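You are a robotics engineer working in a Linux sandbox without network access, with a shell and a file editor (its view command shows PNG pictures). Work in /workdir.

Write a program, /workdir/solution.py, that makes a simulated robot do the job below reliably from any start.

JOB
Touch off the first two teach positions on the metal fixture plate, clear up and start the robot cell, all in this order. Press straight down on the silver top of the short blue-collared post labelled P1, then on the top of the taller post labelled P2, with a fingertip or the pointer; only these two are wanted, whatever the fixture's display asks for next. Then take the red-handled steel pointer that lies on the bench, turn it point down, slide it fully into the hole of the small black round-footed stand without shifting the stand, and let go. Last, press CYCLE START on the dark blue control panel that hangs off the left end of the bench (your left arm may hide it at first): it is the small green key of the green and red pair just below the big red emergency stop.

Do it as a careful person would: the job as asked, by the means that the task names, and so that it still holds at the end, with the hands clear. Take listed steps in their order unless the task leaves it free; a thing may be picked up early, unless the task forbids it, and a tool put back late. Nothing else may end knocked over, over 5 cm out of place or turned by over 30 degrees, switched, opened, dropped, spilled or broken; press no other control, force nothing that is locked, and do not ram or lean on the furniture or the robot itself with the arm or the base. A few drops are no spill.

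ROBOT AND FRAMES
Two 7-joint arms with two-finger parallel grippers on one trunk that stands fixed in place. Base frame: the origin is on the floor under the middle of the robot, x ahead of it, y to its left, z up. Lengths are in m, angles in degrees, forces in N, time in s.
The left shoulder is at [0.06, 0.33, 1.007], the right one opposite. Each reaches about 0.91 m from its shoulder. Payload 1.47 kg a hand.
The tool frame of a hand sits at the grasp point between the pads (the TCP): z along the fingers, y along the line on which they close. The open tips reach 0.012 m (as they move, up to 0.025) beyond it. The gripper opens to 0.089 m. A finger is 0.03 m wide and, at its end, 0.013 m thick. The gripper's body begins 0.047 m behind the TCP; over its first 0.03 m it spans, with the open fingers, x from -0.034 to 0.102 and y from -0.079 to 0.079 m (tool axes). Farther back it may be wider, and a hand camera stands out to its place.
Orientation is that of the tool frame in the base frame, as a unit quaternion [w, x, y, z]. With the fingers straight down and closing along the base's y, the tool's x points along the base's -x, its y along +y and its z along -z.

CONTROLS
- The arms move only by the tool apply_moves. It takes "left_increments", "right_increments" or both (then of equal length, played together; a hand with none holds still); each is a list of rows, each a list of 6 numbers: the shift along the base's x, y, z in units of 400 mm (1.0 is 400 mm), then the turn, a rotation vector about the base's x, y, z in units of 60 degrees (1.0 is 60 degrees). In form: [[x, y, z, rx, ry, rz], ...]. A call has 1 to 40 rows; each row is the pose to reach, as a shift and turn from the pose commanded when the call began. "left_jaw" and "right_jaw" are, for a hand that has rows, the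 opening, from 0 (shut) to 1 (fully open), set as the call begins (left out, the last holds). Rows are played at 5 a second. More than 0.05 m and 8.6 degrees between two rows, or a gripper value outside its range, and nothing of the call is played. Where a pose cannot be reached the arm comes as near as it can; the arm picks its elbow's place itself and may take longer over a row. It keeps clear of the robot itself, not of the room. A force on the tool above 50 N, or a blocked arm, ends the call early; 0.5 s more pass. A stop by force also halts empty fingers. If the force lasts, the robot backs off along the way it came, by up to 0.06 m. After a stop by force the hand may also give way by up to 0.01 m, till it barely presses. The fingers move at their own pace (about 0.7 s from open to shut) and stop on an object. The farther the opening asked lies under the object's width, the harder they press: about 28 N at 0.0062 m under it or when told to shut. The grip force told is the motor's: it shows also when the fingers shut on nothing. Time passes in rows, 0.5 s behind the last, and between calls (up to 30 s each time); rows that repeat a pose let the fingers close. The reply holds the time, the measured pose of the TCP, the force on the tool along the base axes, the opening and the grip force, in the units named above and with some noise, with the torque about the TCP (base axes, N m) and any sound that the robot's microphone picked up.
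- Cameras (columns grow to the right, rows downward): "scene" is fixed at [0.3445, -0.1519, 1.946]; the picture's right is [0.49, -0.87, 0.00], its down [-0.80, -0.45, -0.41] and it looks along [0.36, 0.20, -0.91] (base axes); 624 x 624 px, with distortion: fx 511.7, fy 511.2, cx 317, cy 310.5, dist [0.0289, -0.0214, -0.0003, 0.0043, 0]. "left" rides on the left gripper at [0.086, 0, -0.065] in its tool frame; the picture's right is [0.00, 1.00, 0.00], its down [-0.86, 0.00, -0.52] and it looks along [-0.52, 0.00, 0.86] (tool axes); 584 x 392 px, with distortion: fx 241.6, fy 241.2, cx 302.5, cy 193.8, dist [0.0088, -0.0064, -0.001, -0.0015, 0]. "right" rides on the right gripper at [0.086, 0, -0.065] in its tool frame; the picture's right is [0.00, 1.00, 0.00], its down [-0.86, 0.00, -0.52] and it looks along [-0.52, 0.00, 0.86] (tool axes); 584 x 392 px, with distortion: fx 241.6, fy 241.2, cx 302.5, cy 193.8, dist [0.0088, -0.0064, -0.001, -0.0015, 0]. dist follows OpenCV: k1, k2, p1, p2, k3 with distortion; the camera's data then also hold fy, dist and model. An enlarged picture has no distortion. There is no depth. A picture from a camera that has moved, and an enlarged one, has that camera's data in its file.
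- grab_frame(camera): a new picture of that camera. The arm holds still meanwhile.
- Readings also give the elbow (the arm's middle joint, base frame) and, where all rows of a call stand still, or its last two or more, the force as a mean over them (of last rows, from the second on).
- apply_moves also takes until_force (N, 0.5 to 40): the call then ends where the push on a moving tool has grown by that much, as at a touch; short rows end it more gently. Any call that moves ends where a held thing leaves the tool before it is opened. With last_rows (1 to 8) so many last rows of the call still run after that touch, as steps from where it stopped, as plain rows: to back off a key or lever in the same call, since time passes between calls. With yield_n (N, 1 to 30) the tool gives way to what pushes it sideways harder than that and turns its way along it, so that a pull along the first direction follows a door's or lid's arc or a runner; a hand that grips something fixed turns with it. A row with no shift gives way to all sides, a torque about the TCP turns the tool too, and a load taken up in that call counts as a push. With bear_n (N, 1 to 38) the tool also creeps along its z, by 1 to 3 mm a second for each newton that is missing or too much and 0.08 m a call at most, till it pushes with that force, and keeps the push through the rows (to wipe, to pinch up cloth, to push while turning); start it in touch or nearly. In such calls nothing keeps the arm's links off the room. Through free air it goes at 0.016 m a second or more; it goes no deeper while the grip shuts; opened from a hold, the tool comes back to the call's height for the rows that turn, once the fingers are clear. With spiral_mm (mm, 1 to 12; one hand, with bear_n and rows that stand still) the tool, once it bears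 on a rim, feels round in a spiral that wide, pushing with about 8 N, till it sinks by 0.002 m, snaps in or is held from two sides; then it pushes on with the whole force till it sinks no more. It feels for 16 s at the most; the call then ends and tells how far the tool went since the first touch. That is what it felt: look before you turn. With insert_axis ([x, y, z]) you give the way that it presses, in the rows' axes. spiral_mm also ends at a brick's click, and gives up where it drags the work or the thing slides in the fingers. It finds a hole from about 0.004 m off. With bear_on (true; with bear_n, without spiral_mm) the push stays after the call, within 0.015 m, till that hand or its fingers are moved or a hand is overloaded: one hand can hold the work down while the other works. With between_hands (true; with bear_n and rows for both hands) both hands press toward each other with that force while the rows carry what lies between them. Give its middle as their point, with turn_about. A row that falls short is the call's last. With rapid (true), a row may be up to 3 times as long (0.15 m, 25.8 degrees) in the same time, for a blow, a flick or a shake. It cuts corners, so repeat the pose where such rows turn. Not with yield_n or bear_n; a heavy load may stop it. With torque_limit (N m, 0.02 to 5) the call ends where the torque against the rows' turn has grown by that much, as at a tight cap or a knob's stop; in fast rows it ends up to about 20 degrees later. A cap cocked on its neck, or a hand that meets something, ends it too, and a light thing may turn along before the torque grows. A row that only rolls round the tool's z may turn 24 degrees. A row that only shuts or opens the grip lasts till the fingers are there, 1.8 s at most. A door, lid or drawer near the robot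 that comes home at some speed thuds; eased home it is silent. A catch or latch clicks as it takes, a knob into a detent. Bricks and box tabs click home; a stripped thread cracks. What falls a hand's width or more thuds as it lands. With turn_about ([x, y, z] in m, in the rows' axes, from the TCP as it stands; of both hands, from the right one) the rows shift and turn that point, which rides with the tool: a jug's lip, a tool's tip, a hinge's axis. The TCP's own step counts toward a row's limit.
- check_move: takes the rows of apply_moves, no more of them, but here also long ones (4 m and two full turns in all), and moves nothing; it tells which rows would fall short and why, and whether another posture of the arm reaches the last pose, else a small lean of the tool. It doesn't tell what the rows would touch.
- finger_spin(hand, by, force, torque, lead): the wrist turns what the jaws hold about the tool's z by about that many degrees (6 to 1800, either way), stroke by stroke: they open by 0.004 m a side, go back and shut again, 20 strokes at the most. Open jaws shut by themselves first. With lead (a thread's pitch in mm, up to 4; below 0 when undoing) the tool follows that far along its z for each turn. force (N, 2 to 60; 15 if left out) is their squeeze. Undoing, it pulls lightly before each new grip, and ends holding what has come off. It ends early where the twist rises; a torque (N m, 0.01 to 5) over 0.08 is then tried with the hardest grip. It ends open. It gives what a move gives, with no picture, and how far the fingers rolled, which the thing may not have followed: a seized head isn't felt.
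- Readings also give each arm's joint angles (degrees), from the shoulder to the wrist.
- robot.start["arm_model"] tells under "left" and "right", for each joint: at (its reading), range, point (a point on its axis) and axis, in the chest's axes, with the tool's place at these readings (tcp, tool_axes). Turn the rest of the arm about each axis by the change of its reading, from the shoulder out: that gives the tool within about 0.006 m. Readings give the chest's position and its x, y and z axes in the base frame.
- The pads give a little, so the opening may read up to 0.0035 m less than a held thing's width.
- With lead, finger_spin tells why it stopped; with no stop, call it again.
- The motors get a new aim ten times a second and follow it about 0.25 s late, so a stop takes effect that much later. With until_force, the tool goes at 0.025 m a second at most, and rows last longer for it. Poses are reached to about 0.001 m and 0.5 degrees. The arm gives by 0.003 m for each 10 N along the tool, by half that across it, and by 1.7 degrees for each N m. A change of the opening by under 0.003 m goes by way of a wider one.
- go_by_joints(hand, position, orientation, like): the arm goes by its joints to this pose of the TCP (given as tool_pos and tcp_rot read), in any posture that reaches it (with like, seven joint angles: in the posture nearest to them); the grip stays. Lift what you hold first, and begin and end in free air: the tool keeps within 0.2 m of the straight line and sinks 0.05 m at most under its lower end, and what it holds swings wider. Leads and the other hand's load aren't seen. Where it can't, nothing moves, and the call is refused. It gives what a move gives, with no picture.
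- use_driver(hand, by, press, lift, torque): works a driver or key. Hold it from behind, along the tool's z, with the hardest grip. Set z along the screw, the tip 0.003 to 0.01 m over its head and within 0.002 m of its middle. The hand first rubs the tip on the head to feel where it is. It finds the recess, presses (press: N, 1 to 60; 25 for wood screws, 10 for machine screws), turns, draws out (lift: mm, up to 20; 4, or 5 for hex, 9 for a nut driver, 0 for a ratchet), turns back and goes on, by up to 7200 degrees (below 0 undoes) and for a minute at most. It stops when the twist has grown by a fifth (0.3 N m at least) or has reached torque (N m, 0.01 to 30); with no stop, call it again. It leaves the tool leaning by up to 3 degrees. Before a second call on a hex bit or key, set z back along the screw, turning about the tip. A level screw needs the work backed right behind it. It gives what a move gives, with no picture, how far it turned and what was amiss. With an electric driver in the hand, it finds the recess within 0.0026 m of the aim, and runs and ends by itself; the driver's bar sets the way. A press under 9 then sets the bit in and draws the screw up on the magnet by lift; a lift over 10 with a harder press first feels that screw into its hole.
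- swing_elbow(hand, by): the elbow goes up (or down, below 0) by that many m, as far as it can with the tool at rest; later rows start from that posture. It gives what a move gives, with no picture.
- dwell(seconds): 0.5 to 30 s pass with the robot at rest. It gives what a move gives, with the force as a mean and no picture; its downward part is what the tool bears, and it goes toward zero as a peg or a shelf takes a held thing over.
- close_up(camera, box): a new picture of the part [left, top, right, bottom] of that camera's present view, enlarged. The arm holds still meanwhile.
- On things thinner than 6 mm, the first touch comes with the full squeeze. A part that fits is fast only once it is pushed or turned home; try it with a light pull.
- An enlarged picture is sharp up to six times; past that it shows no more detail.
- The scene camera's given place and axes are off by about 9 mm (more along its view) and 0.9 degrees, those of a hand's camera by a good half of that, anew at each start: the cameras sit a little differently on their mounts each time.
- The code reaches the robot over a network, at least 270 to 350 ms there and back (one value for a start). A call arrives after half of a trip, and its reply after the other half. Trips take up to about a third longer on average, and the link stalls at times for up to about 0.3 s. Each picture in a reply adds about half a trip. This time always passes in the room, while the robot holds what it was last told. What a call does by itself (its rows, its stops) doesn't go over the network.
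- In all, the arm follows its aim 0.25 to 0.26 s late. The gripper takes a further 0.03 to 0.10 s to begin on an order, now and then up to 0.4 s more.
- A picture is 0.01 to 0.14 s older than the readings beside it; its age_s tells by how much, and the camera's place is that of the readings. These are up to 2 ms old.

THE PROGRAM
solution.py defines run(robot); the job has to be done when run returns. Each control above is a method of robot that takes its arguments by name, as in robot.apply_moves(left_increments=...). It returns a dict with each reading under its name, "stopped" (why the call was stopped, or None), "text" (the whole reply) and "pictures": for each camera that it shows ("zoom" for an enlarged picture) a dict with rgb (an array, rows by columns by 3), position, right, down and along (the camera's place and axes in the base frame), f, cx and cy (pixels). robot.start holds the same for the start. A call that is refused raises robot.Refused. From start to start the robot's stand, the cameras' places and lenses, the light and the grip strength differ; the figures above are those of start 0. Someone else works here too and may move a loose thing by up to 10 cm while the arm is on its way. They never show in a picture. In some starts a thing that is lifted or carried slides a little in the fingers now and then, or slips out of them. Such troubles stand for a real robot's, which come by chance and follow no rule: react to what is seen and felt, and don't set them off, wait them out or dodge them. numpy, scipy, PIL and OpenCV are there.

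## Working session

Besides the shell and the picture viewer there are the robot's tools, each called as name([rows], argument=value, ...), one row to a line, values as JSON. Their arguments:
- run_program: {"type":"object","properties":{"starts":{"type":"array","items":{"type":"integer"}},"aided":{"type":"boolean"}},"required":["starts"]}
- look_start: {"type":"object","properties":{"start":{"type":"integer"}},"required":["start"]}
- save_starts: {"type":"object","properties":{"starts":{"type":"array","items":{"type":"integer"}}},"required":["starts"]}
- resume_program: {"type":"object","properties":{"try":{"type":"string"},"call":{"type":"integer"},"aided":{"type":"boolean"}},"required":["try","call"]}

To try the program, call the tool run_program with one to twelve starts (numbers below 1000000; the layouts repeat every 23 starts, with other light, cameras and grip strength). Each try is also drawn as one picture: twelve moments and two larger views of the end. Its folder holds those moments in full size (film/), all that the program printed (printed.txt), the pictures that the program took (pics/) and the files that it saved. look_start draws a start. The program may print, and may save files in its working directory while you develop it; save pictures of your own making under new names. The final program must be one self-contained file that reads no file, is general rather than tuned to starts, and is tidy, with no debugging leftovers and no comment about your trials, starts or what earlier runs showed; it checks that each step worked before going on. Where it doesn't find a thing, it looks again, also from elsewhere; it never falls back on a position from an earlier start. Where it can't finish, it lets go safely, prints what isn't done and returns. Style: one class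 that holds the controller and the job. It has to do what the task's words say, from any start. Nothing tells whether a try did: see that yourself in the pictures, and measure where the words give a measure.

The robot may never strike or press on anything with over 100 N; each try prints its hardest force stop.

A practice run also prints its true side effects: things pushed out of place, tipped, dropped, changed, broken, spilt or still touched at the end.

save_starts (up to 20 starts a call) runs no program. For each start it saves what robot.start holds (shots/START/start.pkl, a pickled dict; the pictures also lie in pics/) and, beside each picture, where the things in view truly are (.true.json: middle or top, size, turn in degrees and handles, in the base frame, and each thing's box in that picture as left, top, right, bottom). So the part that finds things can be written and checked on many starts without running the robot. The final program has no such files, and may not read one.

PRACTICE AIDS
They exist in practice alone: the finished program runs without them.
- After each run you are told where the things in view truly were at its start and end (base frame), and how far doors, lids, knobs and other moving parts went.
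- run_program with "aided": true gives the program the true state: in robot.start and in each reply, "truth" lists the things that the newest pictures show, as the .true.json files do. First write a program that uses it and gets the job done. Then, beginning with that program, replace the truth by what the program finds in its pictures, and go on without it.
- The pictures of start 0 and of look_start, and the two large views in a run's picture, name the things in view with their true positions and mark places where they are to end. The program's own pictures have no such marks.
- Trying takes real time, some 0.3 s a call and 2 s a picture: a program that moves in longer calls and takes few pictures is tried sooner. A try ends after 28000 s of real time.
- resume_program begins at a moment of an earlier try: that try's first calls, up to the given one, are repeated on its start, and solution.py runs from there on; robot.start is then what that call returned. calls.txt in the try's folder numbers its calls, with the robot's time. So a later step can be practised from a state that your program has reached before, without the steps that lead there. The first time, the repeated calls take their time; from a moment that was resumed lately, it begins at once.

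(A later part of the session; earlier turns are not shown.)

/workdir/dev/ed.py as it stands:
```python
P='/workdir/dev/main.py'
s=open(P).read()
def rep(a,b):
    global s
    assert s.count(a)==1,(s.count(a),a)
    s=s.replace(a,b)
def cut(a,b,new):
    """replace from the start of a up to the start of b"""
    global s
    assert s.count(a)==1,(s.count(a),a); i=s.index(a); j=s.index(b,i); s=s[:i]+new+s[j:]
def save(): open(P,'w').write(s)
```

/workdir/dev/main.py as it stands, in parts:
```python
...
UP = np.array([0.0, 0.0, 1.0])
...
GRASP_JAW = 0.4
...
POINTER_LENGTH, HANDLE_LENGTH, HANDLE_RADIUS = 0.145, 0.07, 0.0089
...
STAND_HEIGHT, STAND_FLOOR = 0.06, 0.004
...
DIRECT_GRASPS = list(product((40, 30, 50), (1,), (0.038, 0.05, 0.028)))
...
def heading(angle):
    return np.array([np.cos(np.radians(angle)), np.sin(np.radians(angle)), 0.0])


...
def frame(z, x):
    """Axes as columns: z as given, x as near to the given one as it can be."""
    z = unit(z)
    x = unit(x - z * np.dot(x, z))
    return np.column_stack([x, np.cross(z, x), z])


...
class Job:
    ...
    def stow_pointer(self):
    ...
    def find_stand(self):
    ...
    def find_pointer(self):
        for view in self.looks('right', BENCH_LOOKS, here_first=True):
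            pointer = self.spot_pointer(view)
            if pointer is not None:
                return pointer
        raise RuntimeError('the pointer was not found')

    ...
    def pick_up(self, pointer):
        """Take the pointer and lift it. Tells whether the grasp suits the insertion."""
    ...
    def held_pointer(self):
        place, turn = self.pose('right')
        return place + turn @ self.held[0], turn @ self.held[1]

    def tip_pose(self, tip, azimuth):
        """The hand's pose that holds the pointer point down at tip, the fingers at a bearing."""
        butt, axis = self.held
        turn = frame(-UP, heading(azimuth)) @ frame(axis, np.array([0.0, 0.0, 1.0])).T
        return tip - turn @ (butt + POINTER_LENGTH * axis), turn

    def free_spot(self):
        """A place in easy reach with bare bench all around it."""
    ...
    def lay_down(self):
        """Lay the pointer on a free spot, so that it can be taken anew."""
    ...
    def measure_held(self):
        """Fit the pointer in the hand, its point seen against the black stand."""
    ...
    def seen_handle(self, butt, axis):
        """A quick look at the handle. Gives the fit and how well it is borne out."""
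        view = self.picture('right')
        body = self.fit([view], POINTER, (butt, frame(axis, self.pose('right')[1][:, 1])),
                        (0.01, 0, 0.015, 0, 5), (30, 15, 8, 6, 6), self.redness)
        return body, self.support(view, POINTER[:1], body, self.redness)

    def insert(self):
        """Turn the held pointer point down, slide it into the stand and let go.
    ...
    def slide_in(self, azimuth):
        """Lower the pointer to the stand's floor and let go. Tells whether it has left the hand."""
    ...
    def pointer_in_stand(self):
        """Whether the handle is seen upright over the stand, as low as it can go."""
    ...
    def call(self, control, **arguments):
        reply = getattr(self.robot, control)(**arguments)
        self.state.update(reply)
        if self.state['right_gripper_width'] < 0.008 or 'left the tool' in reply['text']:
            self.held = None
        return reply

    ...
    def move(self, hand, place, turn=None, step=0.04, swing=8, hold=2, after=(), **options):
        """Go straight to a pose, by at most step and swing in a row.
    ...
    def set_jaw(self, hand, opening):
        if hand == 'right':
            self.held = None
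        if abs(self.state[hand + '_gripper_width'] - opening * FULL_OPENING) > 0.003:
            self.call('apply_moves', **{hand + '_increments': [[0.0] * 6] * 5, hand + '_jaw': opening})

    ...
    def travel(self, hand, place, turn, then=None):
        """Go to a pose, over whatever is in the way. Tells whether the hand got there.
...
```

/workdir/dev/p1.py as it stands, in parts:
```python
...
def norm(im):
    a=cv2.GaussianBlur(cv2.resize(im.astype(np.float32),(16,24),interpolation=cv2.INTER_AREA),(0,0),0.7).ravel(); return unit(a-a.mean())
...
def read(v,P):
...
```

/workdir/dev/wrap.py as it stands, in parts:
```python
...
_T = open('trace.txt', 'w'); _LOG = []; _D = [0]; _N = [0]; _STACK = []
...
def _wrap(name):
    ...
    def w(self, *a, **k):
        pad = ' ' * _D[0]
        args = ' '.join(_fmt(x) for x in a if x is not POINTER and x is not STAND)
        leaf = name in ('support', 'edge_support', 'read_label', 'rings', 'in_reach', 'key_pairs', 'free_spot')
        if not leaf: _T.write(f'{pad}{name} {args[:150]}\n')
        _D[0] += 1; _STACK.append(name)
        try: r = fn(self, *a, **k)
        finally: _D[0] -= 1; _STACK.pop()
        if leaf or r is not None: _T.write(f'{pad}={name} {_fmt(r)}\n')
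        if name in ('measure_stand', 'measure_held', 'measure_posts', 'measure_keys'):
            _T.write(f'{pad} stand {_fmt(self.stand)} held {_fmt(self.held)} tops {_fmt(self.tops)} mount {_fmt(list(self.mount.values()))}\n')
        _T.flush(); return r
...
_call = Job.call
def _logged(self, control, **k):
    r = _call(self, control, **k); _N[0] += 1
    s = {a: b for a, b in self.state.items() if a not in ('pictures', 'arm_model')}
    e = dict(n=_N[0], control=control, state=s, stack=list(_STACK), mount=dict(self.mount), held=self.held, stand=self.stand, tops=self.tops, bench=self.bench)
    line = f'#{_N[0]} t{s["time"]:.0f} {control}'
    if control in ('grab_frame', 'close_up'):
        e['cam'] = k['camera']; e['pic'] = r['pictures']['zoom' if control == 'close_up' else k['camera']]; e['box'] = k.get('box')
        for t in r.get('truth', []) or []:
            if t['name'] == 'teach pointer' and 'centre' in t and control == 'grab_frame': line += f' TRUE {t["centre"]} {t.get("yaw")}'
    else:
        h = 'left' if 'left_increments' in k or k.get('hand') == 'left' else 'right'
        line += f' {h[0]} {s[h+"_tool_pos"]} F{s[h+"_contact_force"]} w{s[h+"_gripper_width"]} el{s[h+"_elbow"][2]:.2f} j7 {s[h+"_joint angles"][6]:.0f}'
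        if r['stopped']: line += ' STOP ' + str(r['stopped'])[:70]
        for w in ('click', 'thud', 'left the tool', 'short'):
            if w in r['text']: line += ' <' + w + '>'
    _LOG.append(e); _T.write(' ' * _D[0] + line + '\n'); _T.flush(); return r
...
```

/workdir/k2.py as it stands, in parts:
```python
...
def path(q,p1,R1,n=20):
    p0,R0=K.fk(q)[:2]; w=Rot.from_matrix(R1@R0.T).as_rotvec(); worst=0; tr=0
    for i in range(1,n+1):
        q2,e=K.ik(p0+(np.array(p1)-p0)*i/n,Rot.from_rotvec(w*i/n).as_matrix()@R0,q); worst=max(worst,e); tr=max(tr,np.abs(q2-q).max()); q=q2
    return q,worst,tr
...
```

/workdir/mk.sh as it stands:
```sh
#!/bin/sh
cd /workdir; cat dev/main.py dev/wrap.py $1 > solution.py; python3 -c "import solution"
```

```bash
cd /workdir && cp dev/main.py dev/main_v3.py && cat > /tmp/e.py <<'E'
import sys; sys.path[:0]=['dev']
from ed import rep,cut,save
rep("""from itertools import product
""","""from contextlib import suppress
from itertools import product
""")
rep("""            except (RuntimeError, ValueError, cv2.error, self.robot.Refused) as trouble:
""","""            except Exception as trouble:    # whatever stops a step, the job ends safely
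""")
rep("""        try:
            if self.held is not None:
                self.lay_down()
            place, _""","""        try:
            with suppress(InterruptedError):
                self.lay_down()
            place, _""")
cut("""    def stow_pointer(self):""","""        raise RuntimeError('the pointer could not be brought""",'''    def stow_pointer(self):
        """Bring the pointer into its stand, starting over whenever it slips or sits badly."""
        self.find_stand()
        for _ in range(20):
            self.set_jaw('right', GRASP_JAW)
            with suppress(InterruptedError):
                if self.pick_up(self.find_pointer()):
                    self.insert()
                self.lay_down()
            at_stand = np.linalg.norm((self.pose('right')[0] - self.stand)[:2]) < 0.14
            if at_stand and self.pointer_in_stand():
                return
''')
rep('''Tells whether the grasp suits the insertion."""''','''Tells whether it is held in a way that suits the stand."""''')
rep("""        return grasp in DIRECT_GRASPS
""","""        return self.held is not None and grasp in DIRECT_GRASPS
""")
cut("""    def lay_down(self):""","""    def measure_held(self):""",'''    def lay_down(self):
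        """Lay the pointer, if it is in the hand, on a free spot, so that it can be taken anew."""
        if self.held is None:
            return
        spot = self.free_spot()
        butt, axis = self.held
        for azimuth in (80, 60, 100, 40, 20):
            turn = frame(heading(azimuth), -UP) @ frame(axis, np.array([0.0, 0.0, 1.0])).T
            place = spot + HANDLE_RADIUS * UP - turn @ (butt + 0.5 * POINTER_LENGTH * axis)
            if self.travel('right', place + 0.04 * UP, turn, then=place):
                break
        for _ in range(6):
            lower = self.pose('right')[0] - 0.05 * UP
            if self.move('right', lower, step=0.002, until_force=3)['stopped']:
                break
        self.move('right', self.pose('right')[0] + 0.001 * UP)
        self.set_jaw('right', GRASP_JAW)
        self.move('right', self.pose('right')[0] + 0.08 * UP, step=0.015)

''')
rep("""        for _ in range(4):
            if self.held is None:
                return
            mouth =""","""        for _ in range(4):
            mouth =""")
rep("""                    break
                if self.held is None:
                    return
""","""                    break
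""")
rep("""                      step=0.015, swing=4)
            if self.held is None:
                return False
""","""                      step=0.015, swing=4)
""")
cut("""    def slide_in(self, azimuth):""","""        self.set_jaw('right', 0.6)""",'''    def slide_in(self, azimuth):
        """Lower the pointer to the stand's floor and let go. Tells whether it went in."""
        for height, options in ((STAND_HEIGHT + 0.01, dict(step=0.003)),
                                (STAND_HEIGHT + 0.002, dict(step=0.003)),
                                (0.012, dict(step=0.002, until_force=3)),
                                (STAND_FLOOR - 0.008, dict(step=0.0015, until_force=4))):
            pose = self.tip_pose(self.stand + height * UP, azimuth)
            if self.move('right', *pose, **options)['stopped']:
                break
        (butt, _), _ = self.seen_handle(*self.held_pointer())
        if butt[2] - POINTER_LENGTH > self.stand[2] + STAND_FLOOR + 0.01:
            self.move('right', *self.tip_pose(self.stand + (STAND_HEIGHT + 0.03) * UP, azimuth),
                      step=0.004)
            return False
''')
cut("""    def call(self, control, **arguments):""","""    def pose(self, hand):""",'''    def call(self, control, **arguments):
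        """Use a control. Raises InterruptedError if the held pointer has slipped out."""
        reply = getattr(self.robot, control)(**arguments)
        self.state.update(reply)
        empty = self.state['right_gripper_width'] < 0.008 or 'left the tool' in reply['text']
        if empty and self.held is not None:
            self.held = None
            print('The pointer slipped out of the fingers.')
            raise InterruptedError
        return reply

''')
save()
E
python3 /tmp/e.py; python3 - <<'E'
p='/workdir/dev/wrap.py'; s=open(p).read()
s=s.replace("""    r = _call(self, control, **k); _N[0] += 1
""","""    try: r = _call(self, control, **k)
    except InterruptedError:
        _N[0] += 1; s = self.state; _T.write(' ' * _D[0] + f'#{_N[0]} t{s["time"]:.0f} {control} {s["right_tool_pos"]} w{s["right_gripper_width"]} <left the tool>\\n'); raise
    _N[0] += 1
""")
s=s.replace("        pad = ' ' * _D[0]\n","        pad = ' ' * _D[0]\n        if name == 'lay_down' and self.held is None: return\n")
open(p,'w').write(s)
E
grep -n "held is" dev/main.py; sed -n '/def insert/,/def fits_stand/p' dev/main.py
```

```text
466:        if self.held is None:
470:        return self.held is not None and grasp in DIRECT_GRASPS
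502:        if self.held is None:
714:        if empty and self.held is not None:
791:        pace = dict(step=0.025, swing=5) if hand == 'right' and self.held is not None else {}
810:        if hand == 'right' and self.held is not None:
880:        if hand == 'right' and self.held is None:
    def insert(self):
        """Turn the held pointer point down, slide it into the stand and let go.

        Returns with the pointer still held where it has to be taken anew.
        """
        self.travel('right', *self.tip_pose(self.free_spot() + 0.04 * UP, -30))
        for _ in range(4):
            mouth = self.stand + STAND_HEIGHT * UP
            for azimuth in (-30, -45, -15):
                before = mouth - 0.06 * heading(azimuth)
                if self.travel('right', *self.tip_pose(before + 0.005 * UP, azimuth)):
                    break
            else:
                return
            if not self.measure_stand(self.stand, least=0.5):
                self.find_stand()
                continue
            if not self.measure_held() or not self.fits_stand(azimuth):
                return
            if self.hover(azimuth) and self.slide_in(azimuth):
                return

    def fits_stand(self, azimuth):
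```

```bash
cd /workdir && cat > /tmp/e.py <<'E'
import sys; sys.path[:0]=['dev']
from ed import rep,cut,save
rep("""                self.find_stand()
                continue
""","""                self.lay_down()
                self.find_stand()
                return
""")
save()
E
python3 /tmp/e.py; ./mk.sh
```

```text
(no output)
```

run_program(starts=[304,312,313,314,315,316,317,318,319,320,321,322])

```text
start 304: the program ran to its end; ended at 199 s after 130 calls; force stops 0; side effects: none; picture: runs/027_start304/film.png
truly, at the start (base frame, m): touch pad one middle [0.595, -0.24, 0.921], slid to -0.0 (shut 0.0, open 0.005); touch pad two middle [0.735, -0.25, 1.021], slid to -0.0 (shut 0.0, open 0.005); teach pointer middle [0.43, -0.243, 0.859], turned 0.0 degrees; pointer stand top [0.6, -0.1, 0.854], turned -90.0 degrees; cycle start key middle [0.83, 0.274, 1.118], slid to -0.0 (shut 0.0, open 0.002); fixture key middle [0.537, -0.34, 0.941], turned -3.0 degrees; fixture key switch middle [0.551, -0.34, 0.941], turned to 90.0 degrees (shut 0.0, open 90.0); plain spare fixture key middle [0.521, -0.339, 0.909], turned to 0.0 degrees (shut 0.0, open 80.0)
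truly, at the end (base frame, m): touch pad one middle [0.595, -0.24, 0.921], slid to -0.0 (shut 0.0, open 0.005); touch pad two middle [0.735, -0.25, 1.021], slid to -0.0 (shut 0.0, open 0.005); teach pointer middle [0.6, -0.097, 0.926], turned 63.0 degrees; pointer stand top [0.6, -0.1, 0.854], turned -90.0 degrees; cycle start key middle [0.83, 0.274, 1.118], slid to -0.0 (shut 0.0, open 0.002); setup key ring middle [0.834, 0.372, 1.089], turned to 0.0 degrees (shut 0.0, open 360.0); control emergency stop middle [0.795, 0.27, 1.192], slid to 0.0 (shut 0.0, open 0.006); black spare setup key middle [0.834, 0.372, 1.07], turned to -0.0 degrees (shut 0.0, open 80.0); setup key middle [0.849, 0.365, 1.1], turned -116.0 degrees; cycle stop key middle [0.818, 0.249, 1.118], slid to -0.0 (shut 0.0, open 0.002); setup key switch middle [0.861, 0.359, 1.1], turned to -0.0 degrees (shut 0.0, open 90.0); alarm off button middle [0.838, 0.299, 1.04], slid to -0.0 (shut 0.0, open 0.004); count zero key middle [0.858, 0.331, 1.15], slid to -0.0 (shut 0.0, open 0.002); lower out button middle [0.853, 0.33, 1.04], slid to -0.0 (shut 0.0, open 0.004); feed stop key middle [0.87, 0.356, 1.15], slid to -0.0 (shut 0.0, open 0.002); reset key middle [0.855, 0.325, 1.195], slid to -0.0 (shut 0.0, open 0.002)
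truly, parts that move: touch pad one slides from 0 (shut) to 5 (open) mm: -0 at the start, -0 to 5 on the way, -0 at the end; touch pad two slides from 0 (shut) to 5 (open) mm: -0 at the start, -0 to 5 on the way, -0 at the end; cycle start key slides from 0 (shut) to 2 (open) mm: -0 at the start, -0 to 1.6 on the way, -0 at the end; fixture key switch turns from 0 (shut) to 90 (open) degrees: 90 at the start, 90 to 90 on the way, 90 at the end; plain spare fixture key turns from 0 (shut) to 80 (open) degrees: 0 at the start, 0 to 0 on the way, 0 at the end; control emergency stop slides from 0 (shut) to 6 (open) mm: 0 at the start, 0 to 0 on the way, 0 at the end; cycle stop key slides from 0 (shut) to 2 (open) mm: -0 at the start, -0 to -0 on the way, -0 at the end; del key slides from 0 (shut) to 2 (open) mm: -0 at the start, -0 to -0 on the way, -0 at the end
Done: P1 and P2 touched off, pointer in its stand, CYCLE START pressed.
calls 105 t 199.1

start 312: the program ran to its end; ended at 201 s after 130 calls; force stops 0; side effects: none; picture: runs/027_start312/film.png
truly, at the start (base frame, m): touch pad one middle [0.595, -0.29, 0.921], slid to -0.0 (shut 0.0, open 0.005); touch pad two middle [0.735, -0.3, 1.021], slid to -0.0 (shut 0.0, open 0.005); teach pointer middle [0.43, -0.293, 0.859], turned 0.0 degrees; pointer stand top [0.6, -0.15, 0.854], turned -90.0 degrees; cycle start key middle [0.83, 0.224, 1.118], slid to -0.0 (shut 0.0, open 0.002); fixture key middle [0.537, -0.39, 0.941], turned -3.0 degrees; fixture key switch middle [0.551, -0.39, 0.941], turned to 90.0 degrees (shut 0.0, open 90.0); plain spare fixture key middle [0.521, -0.389, 0.909], turned to 0.0 degrees (shut 0.0, open 80.0)
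truly, at the end (base frame, m): touch pad one middle [0.595, -0.29, 0.921], slid to -0.0 (shut 0.0, open 0.005); touch pad two middle [0.735, -0.3, 1.021], slid to -0.0 (shut 0.0, open 0.005); teach pointer middle [0.601, -0.153, 0.926], turned 60.0 degrees; pointer stand top [0.6, -0.15, 0.854], turned -90.0 degrees; cycle start key middle [0.83, 0.224, 1.118], slid to -0.0 (shut 0.0, open 0.002); setup key ring middle [0.834, 0.322, 1.089], turned to 0.0 degrees (shut 0.0, open 360.0); control emergency stop middle [0.795, 0.22, 1.192], slid to 0.0 (shut 0.0, open 0.006); black spare setup key middle [0.834, 0.322, 1.07], turned to -0.0 degrees (shut 0.0, open 80.0); setup key middle [0.849, 0.315, 1.1], turned -116.0 degrees; cycle stop key middle [0.818, 0.199, 1.118], slid to -0.0 (shut 0.0, open 0.002); setup key switch middle [0.861, 0.309, 1.1], turned to -0.0 degrees (shut 0.0, open 90.0); alarm off button middle [0.838, 0.249, 1.04], slid to -0.0 (shut 0.0, open 0.004); count zero key middle [0.858, 0.281, 1.15], slid to -0.0 (shut 0.0, open 0.002); lower out button middle [0.853, 0.28, 1.04], slid to -0.0 (shut 0.0, open 0.004); feed stop key middle [0.87, 0.306, 1.15], slid to -0.0 (shut 0.0, open 0.002); reset key middle [0.855, 0.275, 1.195], slid to -0.0 (shut 0.0, open 0.002)
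truly, parts that move: touch pad one slides from 0 (shut) to 5 (open) mm: -0 at the start, -0 to 5 on the way, -0 at the end; touch pad two slides from 0 (shut) to 5 (open) mm: -0 at the start, -0 to 5 on the way, -0 at the end; cycle start key slides from 0 (shut) to 2 (open) mm: -0 at the start, -0 to 1.6 on the way, -0 at the end; fixture key switch turns from 0 (shut) to 90 (open) degrees: 90 at the start, 90 to 90 on the way, 90 at the end; plain spare fixture key turns from 0 (shut) to 80 (open) degrees: 0 at the start, 0 to 0 on the way, 0 at the end; control emergency stop slides from 0 (shut) to 6 (open) mm: 0 at the start, 0 to 0 on the way, 0 at the end; cycle stop key slides from 0 (shut) to 2 (open) mm: -0 at the start, -0 to -0 on the way, -0 at the end; del key slides from 0 (shut) to 2 (open) mm: -0 at the start, -0 to -0 on the way, -0 at the end
Done: P1 and P2 touched off, pointer in its stand, CYCLE START pressed.
calls 105 t 201.1

start 313: the program ran to its end; ended at 292 s after 183 calls; force stops 0; side effects: none; picture: runs/027_start313/film.png
truly, at the start (base frame, m): touch pad one middle [0.595, -0.24, 0.921], slid to -0.0 (shut 0.0, open 0.005); touch pad two middle [0.735, -0.25, 1.021], slid to -0.0 (shut 0.0, open 0.005); teach pointer middle [0.43, -0.242, 0.859], turned 0.0 degrees; pointer stand top [0.6, -0.1, 0.854], turned -90.0 degrees; cycle start key middle [0.83, 0.274, 1.118], slid to -0.0 (shut 0.0, open 0.002); fixture key middle [0.537, -0.34, 0.941], turned -3.0 degrees; fixture key switch middle [0.551, -0.34, 0.941], turned to 90.0 degrees (shut 0.0, open 90.0); plain spare fixture key middle [0.521, -0.339, 0.909], turned to 0.0 degrees (shut 0.0, open 80.0); touch pad three middle [0.635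, -0.34, 0.961], slid to -0.0 (shut 0.0, open 0.005)
truly, at the end (base frame, m): touch pad one middle [0.595, -0.24, 0.921], slid to -0.0 (shut 0.0, open 0.005); touch pad two middle [0.735, -0.25, 1.021], slid to -0.0 (shut 0.0, open 0.005); teach pointer middle [0.603, -0.101, 0.926], turned -113.0 degrees; pointer stand top [0.6, -0.1, 0.854], turned -90.0 degrees; cycle start key middle [0.83, 0.274, 1.118], slid to -0.0 (shut 0.0, open 0.002); setup key ring middle [0.834, 0.373, 1.089], turned to 0.0 degrees (shut 0.0, open 360.0); control emergency stop middle [0.795, 0.271, 1.192], slid to 0.0 (shut 0.0, open 0.006); black spare setup key middle [0.834, 0.373, 1.07], turned to -0.0 degrees (shut 0.0, open 80.0); setup key middle [0.849, 0.365, 1.1], turned -116.0 degrees; cycle stop key middle [0.818, 0.249, 1.118], slid to -0.0 (shut 0.0, open 0.002); setup key switch middle [0.861, 0.36, 1.1], turned to -0.0 degrees (shut 0.0, open 90.0); count zero key middle [0.858, 0.331, 1.15], slid to -0.0 (shut 0.0, open 0.002); alarm off button middle [0.838, 0.3, 1.04], slid to -0.0 (shut 0.0, open 0.004); lower out button middle [0.853, 0.331, 1.04], slid to -0.0 (shut 0.0, open 0.004); reset key middle [0.855, 0.325, 1.195], slid to -0.0 (shut 0.0, open 0.002); feed stop key middle [0.87, 0.357, 1.15], slid to -0.0 (shut 0.0, open 0.002)
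truly, parts that move: touch pad one slides from 0 (shut) to 5 (open) mm: -0 at the start, -0 to 5 on the way, -0 at the end; touch pad two slides from 0 (shut) to 5 (open) mm: -0 at the start, -0 to 5 on the way, -0 at the end; cycle start key slides from 0 (shut) to 2 (open) mm: -0 at the start, -0 to 1.6 on the way, -0 at the end; fixture key switch turns from 0 (shut) to 90 (open) degrees: 90 at the start, 90 to 90 on the way, 90 at the end; plain spare fixture key turns from 0 (shut) to 80 (open) degrees: 0 at the start, 0 to 0 on the way, 0 at the end; touch pad three slides from 0 (shut) to 5 (open) mm: -0 at the start, -0 to -0 on the way, -0 at the end; control emergency stop slides from 0 (shut) to 6 (open) mm: 0 at the start, 0 to 0 on the way, 0 at the end; cycle stop key slides from 0 (shut) to 2 (open) mm: -0 at the start, -0 to -0 on the way, -0 at the end
The pointer slipped out of the fingers.
Done: P1 and P2 touched off, pointer in its stand, CYCLE START pressed.
calls 150 t 291.6

start 314: the program ran to its end; ended at 201 s after 131 calls; force stops 0; side effects: none; picture: runs/027_start314/film.png
truly, at the start (base frame, m): touch pad one middle [0.595, -0.29, 0.921], slid to -0.0 (shut 0.0, open 0.005); touch pad two middle [0.735, -0.3, 1.021], slid to -0.0 (shut 0.0, open 0.005); teach pointer middle [0.43, -0.293, 0.859], turned 0.0 degrees; pointer stand top [0.6, -0.15, 0.854], turned -90.0 degrees; cycle start key middle [0.83, 0.224, 1.118], slid to -0.0 (shut 0.0, open 0.002); fixture key middle [0.537, -0.39, 0.941], turned -3.0 degrees; fixture key switch middle [0.551, -0.39, 0.941], turned to 90.0 degrees (shut 0.0, open 90.0); plain spare fixture key middle [0.521, -0.389, 0.909], turned to 0.0 degrees (shut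 0.0, open 80.0)
truly, at the end (base frame, m): touch pad one middle [0.595, -0.29, 0.921], slid to -0.0 (shut 0.0, open 0.005); touch pad two middle [0.735, -0.3, 1.021], slid to -0.0 (shut 0.0, open 0.005); teach pointer middle [0.599, -0.15, 0.926], turned 60.0 degrees; pointer stand top [0.6, -0.15, 0.854], turned -90.0 degrees; cycle start key middle [0.83, 0.224, 1.118], slid to -0.0 (shut 0.0, open 0.002); setup key ring middle [0.834, 0.322, 1.089], turned to 0.0 degrees (shut 0.0, open 360.0); control emergency stop middle [0.795, 0.22, 1.192], slid to 0.0 (shut 0.0, open 0.006); black spare setup key middle [0.834, 0.322, 1.07], turned to -0.0 degrees (shut 0.0, open 80.0); setup key middle [0.849, 0.315, 1.1], turned -116.0 degrees; cycle stop key middle [0.818, 0.199, 1.118], slid to -0.0 (shut 0.0, open 0.002); setup key switch middle [0.861, 0.309, 1.1], turned to -0.0 degrees (shut 0.0, open 90.0); alarm off button middle [0.838, 0.249, 1.04], slid to -0.0 (shut 0.0, open 0.004); count zero key middle [0.858, 0.281, 1.15], slid to -0.0 (shut 0.0, open 0.002); lower out button middle [0.853, 0.28, 1.04], slid to -0.0 (shut 0.0, open 0.004); reset key middle [0.855, 0.275, 1.195], slid to -0.0 (shut 0.0, open 0.002); feed stop key middle [0.87, 0.306, 1.15], slid to -0.0 (shut 0.0, open 0.002)
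truly, parts that move: touch pad one slides from 0 (shut) to 5 (open) mm: -0 at the start, -0 to 5 on the way, -0 at the end; touch pad two slides from 0 (shut) to 5 (open) mm: -0 at the start, -0 to 5 on the way, -0 at the end; cycle start key slides from 0 (shut) to 2 (open) mm: -0 at the start, -0 to 1.6 on the way, -0 at the end; fixture key switch turns from 0 (shut) to 90 (open) degrees: 90 at the start, 90 to 90 on the way, 90 at the end; plain spare fixture key turns from 0 (shut) to 80 (open) degrees: 0 at the start, 0 to 0 on the way, 0 at the end; control emergency stop slides from 0 (shut) to 6 (open) mm: 0 at the start, 0 to 0 on the way, 0 at the end; del key slides from 0 (shut) to 2 (open) mm: -0 at the start, -0 to -0 on the way, -0 at the end; letter u key slides from 0 (shut) to 2 (open) mm: -0 at the start, -0 to -0 on the way, -0 at the end
Done: P1 and P2 touched off, pointer in its stand, CYCLE START pressed.
calls 106 t 200.9

start 315: the program ran to its end; ended at 235 s after 150 calls; force stops 0; side effects: none; picture: runs/027_start315/film.png
truly, at the start (base frame, m): touch pad one middle [0.595, -0.24, 0.921], slid to -0.0 (shut 0.0, open 0.005); touch pad two middle [0.735, -0.25, 1.021], slid to -0.0 (shut 0.0, open 0.005); teach pointer middle [0.43, -0.243, 0.859], turned 0.0 degrees; pointer stand top [0.6, -0.1, 0.854], turned -90.0 degrees; cycle start key middle [0.83, 0.274, 1.118], slid to -0.0 (shut 0.0, open 0.002)
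truly, at the end (base frame, m): touch pad one middle [0.595, -0.24, 0.921], slid to -0.0 (shut 0.0, open 0.005); touch pad two middle [0.735, -0.25, 1.021], slid to -0.0 (shut 0.0, open 0.005); teach pointer middle [0.599, -0.097, 0.926], turned 51.0 degrees; pointer stand top [0.6, -0.1, 0.854], turned -90.0 degrees; cycle start key middle [0.83, 0.274, 1.118], slid to -0.0 (shut 0.0, open 0.002); setup key ring middle [0.834, 0.372, 1.089], turned to 0.0 degrees (shut 0.0, open 360.0); control emergency stop middle [0.795, 0.27, 1.192], slid to 0.0 (shut 0.0, open 0.006); black spare setup key middle [0.834, 0.372, 1.07], turned to -0.0 degrees (shut 0.0, open 80.0); setup key middle [0.849, 0.365, 1.1], turned -116.0 degrees; cycle stop key middle [0.818, 0.249, 1.118], slid to -0.0 (shut 0.0, open 0.002); setup key switch middle [0.861, 0.359, 1.1], turned to -0.0 degrees (shut 0.0, open 90.0); alarm off button middle [0.838, 0.299, 1.04], slid to -0.0 (shut 0.0, open 0.004); count zero key middle [0.858, 0.331, 1.15], slid to -0.0 (shut 0.0, open 0.002); lower out button middle [0.853, 0.33, 1.04], slid to -0.0 (shut 0.0, open 0.004); reset key middle [0.855, 0.325, 1.195], slid to -0.0 (shut 0.0, open 0.002); feed stop key middle [0.87, 0.356, 1.15], slid to -0.0 (shut 0.0, open 0.002)
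truly, parts that move: touch pad one slides from 0 (shut) to 5 (open) mm: -0 at the start, -0 to 5 on the way, -0 at the end; touch pad two slides from 0 (shut) to 5 (open) mm: -0 at the start, -0 to 4.6 on the way, -0 at the end; cycle start key slides from 0 (shut) to 2 (open) mm: -0 at the start, -0 to 1.6 on the way, -0 at the end; control emergency stop slides from 0 (shut) to 6 (open) mm: 0 at the start, 0 to 0 on the way, 0 at the end; cycle stop key slides from 0 (shut) to 2 (open) mm: -0 at the start, -0 to -0 on the way, -0 at the end; del key slides from 0 (shut) to 2 (open) mm: -0 at the start, -0 to -0 on the way, -0 at the end; = key slides from 0 (shut) to 2 (open) mm: -0 at the start, -0 to -0 on the way, -0 at the end; reset key slides from 0 (shut) to 2 (open) mm: -0 at the start, -0 to -0 on the way, -0 at the end
Done: P1 and P2 touched off, pointer in its stand, CYCLE START pressed.
calls 123 t 234.7

start 316: the program ran to its end; ended at 214 s after 146 calls; force stops 0; side effects: none; picture: runs/027_start316/film.png
truly, at the start (base frame, m): touch pad one middle [0.595, -0.24, 0.921], slid to -0.0 (shut 0.0, open 0.005); touch pad two middle [0.735, -0.25, 1.021], slid to -0.0 (shut 0.0, open 0.005); teach pointer middle [0.43, -0.243, 0.859], turned 0.0 degrees; pointer stand top [0.6, -0.1, 0.854], turned -90.0 degrees; cycle start key middle [0.83, 0.274, 1.118], slid to -0.0 (shut 0.0, open 0.002)
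truly, at the end (base frame, m): touch pad one middle [0.595, -0.24, 0.921], slid to -0.0 (shut 0.0, open 0.005); touch pad two middle [0.735, -0.25, 1.021], slid to -0.0 (shut 0.0, open 0.005); teach pointer middle [0.598, -0.099, 0.926], turned 60.0 degrees; pointer stand top [0.6, -0.1, 0.854], turned -90.0 degrees; cycle start key middle [0.83, 0.274, 1.118], slid to -0.0 (shut 0.0, open 0.002); setup key ring middle [0.834, 0.372, 1.089], turned to 0.0 degrees (shut 0.0, open 360.0); control emergency stop middle [0.795, 0.27, 1.192], slid to 0.0 (shut 0.0, open 0.006); black spare setup key middle [0.834, 0.372, 1.07], turned to -0.0 degrees (shut 0.0, open 80.0); setup key middle [0.849, 0.365, 1.1], turned -116.0 degrees; cycle stop key middle [0.818, 0.249, 1.118], slid to -0.0 (shut 0.0, open 0.002); setup key switch middle [0.861, 0.359, 1.1], turned to -0.0 degrees (shut 0.0, open 90.0); alarm off button middle [0.838, 0.299, 1.04], slid to -0.0 (shut 0.0, open 0.004); count zero key middle [0.858, 0.331, 1.15], slid to -0.0 (shut 0.0, open 0.002); lower out button middle [0.853, 0.33, 1.04], slid to -0.0 (shut 0.0, open 0.004); feed stop key middle [0.87, 0.356, 1.15], slid to -0.0 (shut 0.0, open 0.002); reset key middle [0.855, 0.325, 1.195], slid to -0.0 (shut 0.0, open 0.002)
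truly, parts that move: touch pad one slides from 0 (shut) to 5 (open) mm: -0 at the start, -0 to 5 on the way, -0 at the end; touch pad two slides from 0 (shut) to 5 (open) mm: -0 at the start, -0 to 5 on the way, -0 at the end; cycle start key slides from 0 (shut) to 2 (open) mm: -0 at the start, -0 to 1.6 on the way, -0 at the end; control emergency stop slides from 0 (shut) to 6 (open) mm: 0 at the start, 0 to 0 on the way, 0 at the end; del key slides from 0 (shut) to 2 (open) mm: -0 at the start, -0 to -0 on the way, -0 at the end; letter u key slides from 0 (shut) to 2 (open) mm: -0 at the start, -0 to -0 on the way, -0 at the end; cycle stop key slides from 0 (shut) to 2 (open) mm: -0 at the start, -0 to -0 on the way, -0 at the end; = key slides from 0 (shut) to 2 (open) mm: -0 at the start, -0 to -0 on the way, -0 at the end
Done: P1 and P2 touched off, pointer in its stand, CYCLE START pressed.
calls 120 t 214.3

start 317: the program ran to its end; ended at 199 s after 130 calls; force stops 0; side effects: none; picture: runs/027_start317/film.png
truly, at the start (base frame, m): touch pad one middle [0.595, -0.24, 0.921], slid to -0.0 (shut 0.0, open 0.005); touch pad two middle [0.735, -0.25, 1.021], slid to -0.0 (shut 0.0, open 0.005); teach pointer middle [0.43, -0.242, 0.859], turned 0.0 degrees; pointer stand top [0.6, -0.1, 0.854], turned -90.0 degrees; cycle start key middle [0.83, 0.274, 1.118], slid to -0.0 (shut 0.0, open 0.002); fixture key middle [0.537, -0.34, 0.941], turned -3.0 degrees; fixture key switch middle [0.551, -0.34, 0.941], turned to 90.0 degrees (shut 0.0, open 90.0); plain spare fixture key middle [0.521, -0.339, 0.909], turned to 0.0 degrees (shut 0.0, open 80.0); touch pad three middle [0.635, -0.34, 0.961], slid to -0.0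 (shut 0.0, open 0.005)
truly, at the end (base frame, m): touch pad one middle [0.595, -0.24, 0.921], slid to -0.0 (shut 0.0, open 0.005); touch pad two middle [0.735, -0.25, 1.021], slid to -0.0 (shut 0.0, open 0.005); teach pointer middle [0.599, -0.099, 0.926], turned 63.0 degrees; pointer stand top [0.6, -0.1, 0.854], turned -90.0 degrees; cycle start key middle [0.83, 0.274, 1.118], slid to -0.0 (shut 0.0, open 0.002); setup key ring middle [0.834, 0.373, 1.089], turned to 0.0 degrees (shut 0.0, open 360.0); black spare setup key middle [0.834, 0.373, 1.07], turned to -0.0 degrees (shut 0.0, open 80.0); control emergency stop middle [0.795, 0.271, 1.192], slid to 0.0 (shut 0.0, open 0.006); setup key middle [0.849, 0.365, 1.1], turned -116.0 degrees; cycle stop key middle [0.818, 0.249, 1.118], slid to -0.0 (shut 0.0, open 0.002); setup key switch middle [0.861, 0.36, 1.1], turned to -0.0 degrees (shut 0.0, open 90.0); alarm off button middle [0.838, 0.3, 1.04], slid to -0.0 (shut 0.0, open 0.004); count zero key middle [0.858, 0.331, 1.15], slid to -0.0 (shut 0.0, open 0.002); lower out button middle [0.853, 0.331, 1.04], slid to -0.0 (shut 0.0, open 0.004); feed stop key middle [0.87, 0.357, 1.15], slid to -0.0 (shut 0.0, open 0.002); reset key middle [0.855, 0.325, 1.195], slid to -0.0 (shut 0.0, open 0.002)
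truly, parts that move: touch pad one slides from 0 (shut) to 5 (open) mm: -0 at the start, -0 to 5 on the way, -0 at the end; touch pad two slides from 0 (shut) to 5 (open) mm: -0 at the start, -0 to 5 on the way, -0 at the end; cycle start key slides from 0 (shut) to 2 (open) mm: -0 at the start, -0 to 1.6 on the way, -0 at the end; fixture key switch turns from 0 (shut) to 90 (open) degrees: 90 at the start, 90 to 90 on the way, 90 at the end; plain spare fixture key turns from 0 (shut) to 80 (open) degrees: 0 at the start, 0 to 0 on the way, 0 at the end; touch pad three slides from 0 (shut) to 5 (open) mm: -0 at the start, -0 to -0 on the way, -0 at the end; control emergency stop slides from 0 (shut) to 6 (open) mm: 0 at the start, 0 to 0 on the way, 0 at the end; del key slides from 0 (shut) to 2 (open) mm: -0 at the start, -0 to -0 on the way, -0 at the end
Done: P1 and P2 touched off, pointer in its stand, CYCLE START pressed.
calls 105 t 198.8

start 318: the program ran to its end; ended at 262 s after 165 calls; force stops 0; side effects: none; picture: runs/027_start318/film.png
truly, at the start (base frame, m): touch pad one middle [0.595, -0.24, 0.921], slid to -0.0 (shut 0.0, open 0.005); touch pad two middle [0.735, -0.25, 1.021], slid to -0.0 (shut 0.0, open 0.005); teach pointer middle [0.43, -0.243, 0.859], turned 0.0 degrees; pointer stand top [0.6, -0.1, 0.854], turned -90.0 degrees
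truly, at the end (base frame, m): touch pad one middle [0.595, -0.24, 0.921], slid to -0.0 (shut 0.0, open 0.005); touch pad two middle [0.735, -0.25, 1.021], slid to -0.0 (shut 0.0, open 0.005); teach pointer middle [0.603, -0.098, 0.926], turned -68.0 degrees; pointer stand top [0.6, -0.1, 0.854], turned -90.0 degrees; cycle start key middle [0.83, 0.274, 1.118], slid to -0.0 (shut 0.0, open 0.002); setup key ring middle [0.834, 0.372, 1.089], turned to 0.0 degrees (shut 0.0, open 360.0); control emergency stop middle [0.795, 0.27, 1.192], slid to 0.0 (shut 0.0, open 0.006); black spare setup key middle [0.834, 0.372, 1.07], turned to -0.0 degrees (shut 0.0, open 80.0); setup key middle [0.849, 0.365, 1.1], turned -116.0 degrees; cycle stop key middle [0.818, 0.249, 1.118], slid to -0.0 (shut 0.0, open 0.002); setup key switch middle [0.861, 0.359, 1.1], turned to -0.0 degrees (shut 0.0, open 90.0); count zero key middle [0.858, 0.331, 1.15], slid to -0.0 (shut 0.0, open 0.002); alarm off button middle [0.838, 0.299, 1.04], slid to -0.0 (shut 0.0, open 0.004); lower out button middle [0.853, 0.33, 1.04], slid to -0.0 (shut 0.0, open 0.004); reset key middle [0.855, 0.325, 1.195], slid to -0.0 (shut 0.0, open 0.002); feed stop key middle [0.87, 0.356, 1.15], slid to -0.0 (shut 0.0, open 0.002)
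truly, parts that move: touch pad one slides from 0 (shut) to 5 (open) mm: -0 at the start, -0 to 5 on the way, -0 at the end; touch pad two slides from 0 (shut) to 5 (open) mm: -0 at the start, -0 to 5 on the way, -0 at the end; control emergency stop slides from 0 (shut) to 6 (open) mm: 0 at the start, 0 to 0 on the way, 0 at the end; cycle stop key slides from 0 (shut) to 2 (open) mm: -0 at the start, -0 to -0 on the way, -0 at the end; del key slides from 0 (shut) to 2 (open) mm: -0 at the start, -0 to -0 on the way, -0 at the end; letter u key slides from 0 (shut) to 2 (open) mm: -0 at the start, -0 to -0 on the way, -0 at the end; = key slides from 0 (shut) to 2 (open) mm: -0 at the start, -0 to -0 on the way, -0 at the end; reset key slides from 0 (shut) to 2 (open) mm: -0 at the start, -0 to -0 on the way, -0 at the end
Done: P1 and P2 touched off, pointer in its stand, CYCLE START pressed.
calls 137 t 261.6

start 319: the program ran to its end; ended at 203 s after 132 calls; force stops 0; side effects: none; picture: runs/027_start319/film.png
truly, at the start (base frame, m): touch pad one middle [0.595, -0.24, 0.921], slid to -0.0 (shut 0.0, open 0.005); touch pad two middle [0.735, -0.25, 1.021], slid to -0.0 (shut 0.0, open 0.005); teach pointer middle [0.43, -0.243, 0.859], turned 0.0 degrees; pointer stand top [0.6, -0.1, 0.854], turned -90.0 degrees; cycle start key middle [0.83, 0.274, 1.118], slid to -0.0 (shut 0.0, open 0.002)
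truly, at the end (base frame, m): touch pad one middle [0.595, -0.24, 0.921], slid to -0.0 (shut 0.0, open 0.005); touch pad two middle [0.735, -0.25, 1.021], slid to -0.0 (shut 0.0, open 0.005); teach pointer middle [0.597, -0.099, 0.926], turned 63.0 degrees; pointer stand top [0.6, -0.1, 0.854], turned -90.0 degrees; cycle start key middle [0.83, 0.274, 1.118], slid to -0.0 (shut 0.0, open 0.002); setup key ring middle [0.834, 0.372, 1.089], turned to 0.0 degrees (shut 0.0, open 360.0); control emergency stop middle [0.795, 0.27, 1.192], slid to 0.0 (shut 0.0, open 0.006); black spare setup key middle [0.834, 0.372, 1.07], turned to -0.0 degrees (shut 0.0, open 80.0); setup key middle [0.849, 0.365, 1.1], turned -116.0 degrees; cycle stop key middle [0.818, 0.249, 1.118], slid to -0.0 (shut 0.0, open 0.002); setup key switch middle [0.861, 0.359, 1.1], turned to -0.0 degrees (shut 0.0, open 90.0); alarm off button middle [0.838, 0.299, 1.04], slid to -0.0 (shut 0.0, open 0.004); count zero key middle [0.858, 0.331, 1.15], slid to -0.0 (shut 0.0, open 0.002); lower out button middle [0.853, 0.33, 1.04], slid to -0.0 (shut 0.0, open 0.004); reset key middle [0.855, 0.325, 1.195], slid to -0.0 (shut 0.0, open 0.002); feed stop key middle [0.87, 0.356, 1.15], slid to -0.0 (shut 0.0, open 0.002)
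truly, parts that move: touch pad one slides from 0 (shut) to 5 (open) mm: -0 at the start, -0 to 4.9 on the way, -0 at the end; touch pad two slides from 0 (shut) to 5 (open) mm: -0 at the start, -0 to 5 on the way, -0 at the end; cycle start key slides from 0 (shut) to 2 (open) mm: -0 at the start, -0 to 1.6 on the way, -0 at the end; control emergency stop slides from 0 (shut) to 6 (open) mm: 0 at the start, 0 to 0 on the way, 0 at the end; cycle stop key slides from 0 (shut) to 2 (open) mm: -0 at the start, -0 to -0 on the way, -0 at the end; del key slides from 0 (shut) to 2 (open) mm: -0 at the start, -0 to -0 on the way, -0 at the end; letter u key slides from 0 (shut) to 2 (open) mm: -0 at the start, -0 to -0 on the way, -0 at the end; = key slides from 0 (shut) to 2 (open) mm: -0 at the start, -0 to -0 on the way, -0 at the end
Done: P1 and P2 touched off, pointer in its stand, CYCLE START pressed.
calls 107 t 202.5

start 320: the program ran to its end; ended at 191 s after 131 calls; force stops 0; side effects: none; picture: runs/027_start320/film.png
truly, at the start (base frame, m): touch pad one middle [0.595, -0.24, 0.921], slid to -0.0 (shut 0.0, open 0.005); touch pad two middle [0.735, -0.25, 1.021], slid to -0.0 (shut 0.0, open 0.005); teach pointer middle [0.43, -0.243, 0.859], turned 0.0 degrees; pointer stand top [0.6, -0.1, 0.854], turned -90.0 degrees; cycle start key middle [0.83, 0.274, 1.118], slid to -0.0 (shut 0.0, open 0.002)
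truly, at the end (base frame, m): touch pad one middle [0.595, -0.24, 0.921], slid to -0.0 (shut 0.0, open 0.005); touch pad two middle [0.735, -0.25, 1.021], slid to -0.0 (shut 0.0, open 0.005); teach pointer middle [0.602, -0.103, 0.926], turned 60.0 degrees; pointer stand top [0.6, -0.1, 0.854], turned -90.0 degrees; cycle start key middle [0.83, 0.274, 1.118], slid to -0.0 (shut 0.0, open 0.002); setup key ring middle [0.834, 0.372, 1.089], turned to 0.0 degrees (shut 0.0, open 360.0); control emergency stop middle [0.795, 0.27, 1.192], slid to 0.0 (shut 0.0, open 0.006); black spare setup key middle [0.834, 0.372, 1.07], turned to -0.0 degrees (shut 0.0, open 80.0); setup key middle [0.849, 0.365, 1.1], turned -116.0 degrees; cycle stop key middle [0.818, 0.249, 1.118], slid to -0.0 (shut 0.0, open 0.002); setup key switch middle [0.861, 0.359, 1.1], turned to -0.0 degrees (shut 0.0, open 90.0); count zero key middle [0.858, 0.331, 1.15], slid to -0.0 (shut 0.0, open 0.002); alarm off button middle [0.838, 0.299, 1.04], slid to -0.0 (shut 0.0, open 0.004); lower out button middle [0.853, 0.33, 1.04], slid to -0.0 (shut 0.0, open 0.004); reset key middle [0.855, 0.325, 1.195], slid to -0.0 (shut 0.0, open 0.002); feed stop key middle [0.87, 0.356, 1.15], slid to -0.0 (shut 0.0, open 0.002)
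truly, parts that move: touch pad one slides from 0 (shut) to 5 (open) mm: -0 at the start, -0 to 5 on the way, -0 at the end; touch pad two slides from 0 (shut) to 5 (open) mm: -0 at the start, -0 to 5 on the way, -0 at the end; cycle start key slides from 0 (shut) to 2 (open) mm: -0 at the start, -0 to 1.6 on the way, -0 at the end; control emergency stop slides from 0 (shut) to 6 (open) mm: 0 at the start, 0 to 0 on the way, 0 at the end; cycle stop key slides from 0 (shut) to 2 (open) mm: -0 at the start, -0 to -0 on the way, -0 at the end; del key slides from 0 (shut) to 2 (open) mm: -0 at the start, -0 to -0 on the way, -0 at the end; letter u key slides from 0 (shut) to 2 (open) mm: -0 at the start, -0 to -0 on the way, -0 at the end; = key slides from 0 (shut) to 2 (open) mm: -0 at the start, -0 to -0 on the way, -0 at the end
Done: P1 and P2 touched off, pointer in its stand, CYCLE START pressed.
calls 106 t 190.6

start 321: the program ran to its end; ended at 232 s after 155 calls; force stops 0; side effects: none; picture: runs/027_start321/film.png
truly, at the start (base frame, m): touch pad one middle [0.595, -0.24, 0.921], slid to -0.0 (shut 0.0, open 0.005); touch pad two middle [0.735, -0.25, 1.021], slid to -0.0 (shut 0.0, open 0.005); teach pointer middle [0.43, -0.243, 0.859], turned 0.0 degrees; pointer stand top [0.6, -0.1, 0.854], turned -90.0 degrees; cycle start key middle [0.83, 0.274, 1.118], slid to -0.0 (shut 0.0, open 0.002)
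truly, at the end (base frame, m): touch pad one middle [0.595, -0.24, 0.921], slid to -0.0 (shut 0.0, open 0.005); touch pad two middle [0.735, -0.25, 1.021], slid to -0.0 (shut 0.0, open 0.005); teach pointer middle [0.602, -0.098, 0.926], turned 37.0 degrees; pointer stand top [0.6, -0.1, 0.854], turned -90.0 degrees; cycle start key middle [0.83, 0.274, 1.118], slid to -0.0 (shut 0.0, open 0.002); setup key ring middle [0.834, 0.372, 1.089], turned to 0.0 degrees (shut 0.0, open 360.0); control emergency stop middle [0.795, 0.27, 1.192], slid to 0.0 (shut 0.0, open 0.006); black spare setup key middle [0.834, 0.372, 1.07], turned to -0.0 degrees (shut 0.0, open 80.0); setup key middle [0.849, 0.365, 1.1], turned -116.0 degrees; cycle stop key middle [0.818, 0.249, 1.118], slid to -0.0 (shut 0.0, open 0.002); setup key switch middle [0.861, 0.359, 1.1], turned to -0.0 degrees (shut 0.0, open 90.0); count zero key middle [0.858, 0.331, 1.15], slid to -0.0 (shut 0.0, open 0.002); alarm off button middle [0.838, 0.299, 1.04], slid to -0.0 (shut 0.0, open 0.004); lower out button middle [0.853, 0.33, 1.04], slid to -0.0 (shut 0.0, open 0.004); reset key middle [0.855, 0.325, 1.195], slid to -0.0 (shut 0.0, open 0.002); feed stop key middle [0.87, 0.356, 1.15], slid to -0.0 (shut 0.0, open 0.002)
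truly, parts that move: touch pad one slides from 0 (shut) to 5 (open) mm: -0 at the start, -0 to 5 on the way, -0 at the end; touch pad two slides from 0 (shut) to 5 (open) mm: -0 at the start, -0 to 5 on the way, -0 at the end; cycle start key slides from 0 (shut) to 2 (open) mm: -0 at the start, -0 to 1.6 on the way, -0 at the end; control emergency stop slides from 0 (shut) to 6 (open) mm: 0 at the start, 0 to 0 on the way, 0 at the end; del key slides from 0 (shut) to 2 (open) mm: -0 at the start, -0 to -0 on the way, -0 at the end; letter u key slides from 0 (shut) to 2 (open) mm: -0 at the start, -0 to -0 on the way, -0 at the end; = key slides from 0 (shut) to 2 (open) mm: -0 at the start, -0 to -0 on the way, -0 at the end; cycle stop key slides from 0 (shut) to 2 (open) mm: -0 at the start, -0 to -0 on the way, -0 at the end
The pointer slipped out of the fingers.
Done: P1 and P2 touched off, pointer in its stand, CYCLE START pressed.
calls 127 t 231.7

start 322: the program ran to its end; ended at 207 s after 137 calls; force stops 0; side effects: none; picture: runs/027_start322/film.png
truly, at the start (base frame, m): touch pad one middle [0.645, -0.24, 0.921], slid to -0.0 (shut 0.0, open 0.005); touch pad two middle [0.785, -0.25, 1.021], slid to -0.0 (shut 0.0, open 0.005); teach pointer middle [0.48, -0.243, 0.859], turned 0.0 degrees; pointer stand top [0.65, -0.1, 0.854], turned -90.0 degrees; cycle start key middle [0.88, 0.274, 1.118], slid to -0.0 (shut 0.0, open 0.002)
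truly, at the end (base frame, m): touch pad one middle [0.645, -0.24, 0.921], slid to -0.0 (shut 0.0, open 0.005); touch pad two middle [0.785, -0.25, 1.021], slid to -0.0 (shut 0.0, open 0.005); teach pointer middle [0.652, -0.098, 0.926], turned 60.0 degrees; pointer stand top [0.65, -0.1, 0.854], turned -90.0 degrees; cycle start key middle [0.88, 0.274, 1.118], slid to -0.0 (shut 0.0, open 0.002); setup key ring middle [0.884, 0.372, 1.089], turned to 0.0 degrees (shut 0.0, open 360.0); control emergency stop middle [0.845, 0.27, 1.192], slid to 0.0 (shut 0.0, open 0.006); black spare setup key middle [0.884, 0.372, 1.07], turned to -0.0 degrees (shut 0.0, open 80.0); setup key middle [0.899, 0.365, 1.1], turned -116.0 degrees; cycle stop key middle [0.868, 0.249, 1.118], slid to -0.0 (shut 0.0, open 0.002); setup key switch middle [0.911, 0.359, 1.1], turned to -0.0 degrees (shut 0.0, open 90.0); alarm off button middle [0.888, 0.299, 1.04], slid to -0.0 (shut 0.0, open 0.004); count zero key middle [0.908, 0.331, 1.15], slid to -0.0 (shut 0.0, open 0.002); lower out button middle [0.903, 0.33, 1.04], slid to -0.0 (shut 0.0, open 0.004); reset key middle [0.905, 0.325, 1.195], slid to -0.0 (shut 0.0, open 0.002); feed stop key middle [0.92, 0.356, 1.15], slid to -0.0 (shut 0.0, open 0.002)
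truly, parts that move: touch pad one slides from 0 (shut) to 5 (open) mm: -0 at the start, -0 to 5 on the way, -0 at the end; touch pad two slides from 0 (shut) to 5 (open) mm: -0 at the start, -0 to 5 on the way, -0 at the end; cycle start key slides from 0 (shut) to 2 (open) mm: -0 at the start, -0 to 1.6 on the way, -0 at the end; control emergency stop slides from 0 (shut) to 6 (open) mm: 0 at the start, 0 to 0 on the way, 0 at the end; cycle stop key slides from 0 (shut) to 2 (open) mm: -0 at the start, -0 to -0 on the way, -0 at the end; del key slides from 0 (shut) to 2 (open) mm: -0 at the start, -0 to -0 on the way, -0 at the end; = key slides from 0 (shut) to 2 (open) mm: -0 at the start, -0 to -0 on the way, -0 at the end; letter u key slides from 0 (shut) to 2 (open) mm: -0 at the start, -0 to -0 on the way, -0 at the end
Done: P1 and P2 touched off, pointer in its stand, CYCLE START pressed.
calls 106 t 207.3
```

```bash
cd /workdir && python3 dev/sm.py 027 | cut -c1-300
```

```text
027_start304 105 F6 prT prT A(40,1,0.038) pickT mhT mhT hovT inT STT prT | Done:
027_start312 105 F5 prT prT A(40,1,0.038) pickT mhT mhT hovT inT STT prT | Done:
027_start313 149 F5 prT prT A(40,1,0.038) pickT LOST#61 STF A(0,-1,0.055) pickF LAY A(40,1,0.038) pickT mhT mhT hovT inT STT prT | The p
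027_start314 106 F6 prT prT A(40,1,0.038) pickT mhT mhT hovT inT STT prT | Done:
027_start315 123 F5 prT prT A(40,1,0.038) pickF A(40,1,0.038) pickT mhT mhT hovT inT STT prT | Done:
027_start316 120 F7 prT prT A(40,1,0.038) pickT mhT mhT hovT inT STT prT | Done:
027_start317 105 F6 prT prT A(40,1,0.038) pickT mhT mhT hovT inT STT prT | Done:
027_start318 137 F6 prT prT A(40,1,0.038) pickF A(0,1,0.055) pickF LAY A(40,1,0.038) pickT mhT mhT hovT inT STT prT | Done:
027_start319 107 F6 prT prT A(40,1,0.038) pickT mhT mhT hovT inT STT prT | Done:
027_start320 106 F6 prT prT A(40,1,0.038) pickT mhT mhT hovT inT STT prT | Done:
027_start321 126 F7 prT prT A(40,1,0.038) pickF A(40,1,0.038) LOST#68 A(40,1,0.038) pickT mhT mhT hovT inT STT prT | The p
027_start322 106 F6 prT prT msF A(40,1,0.038) pickT mhT mhT hovT inT STT prT | Done:
```

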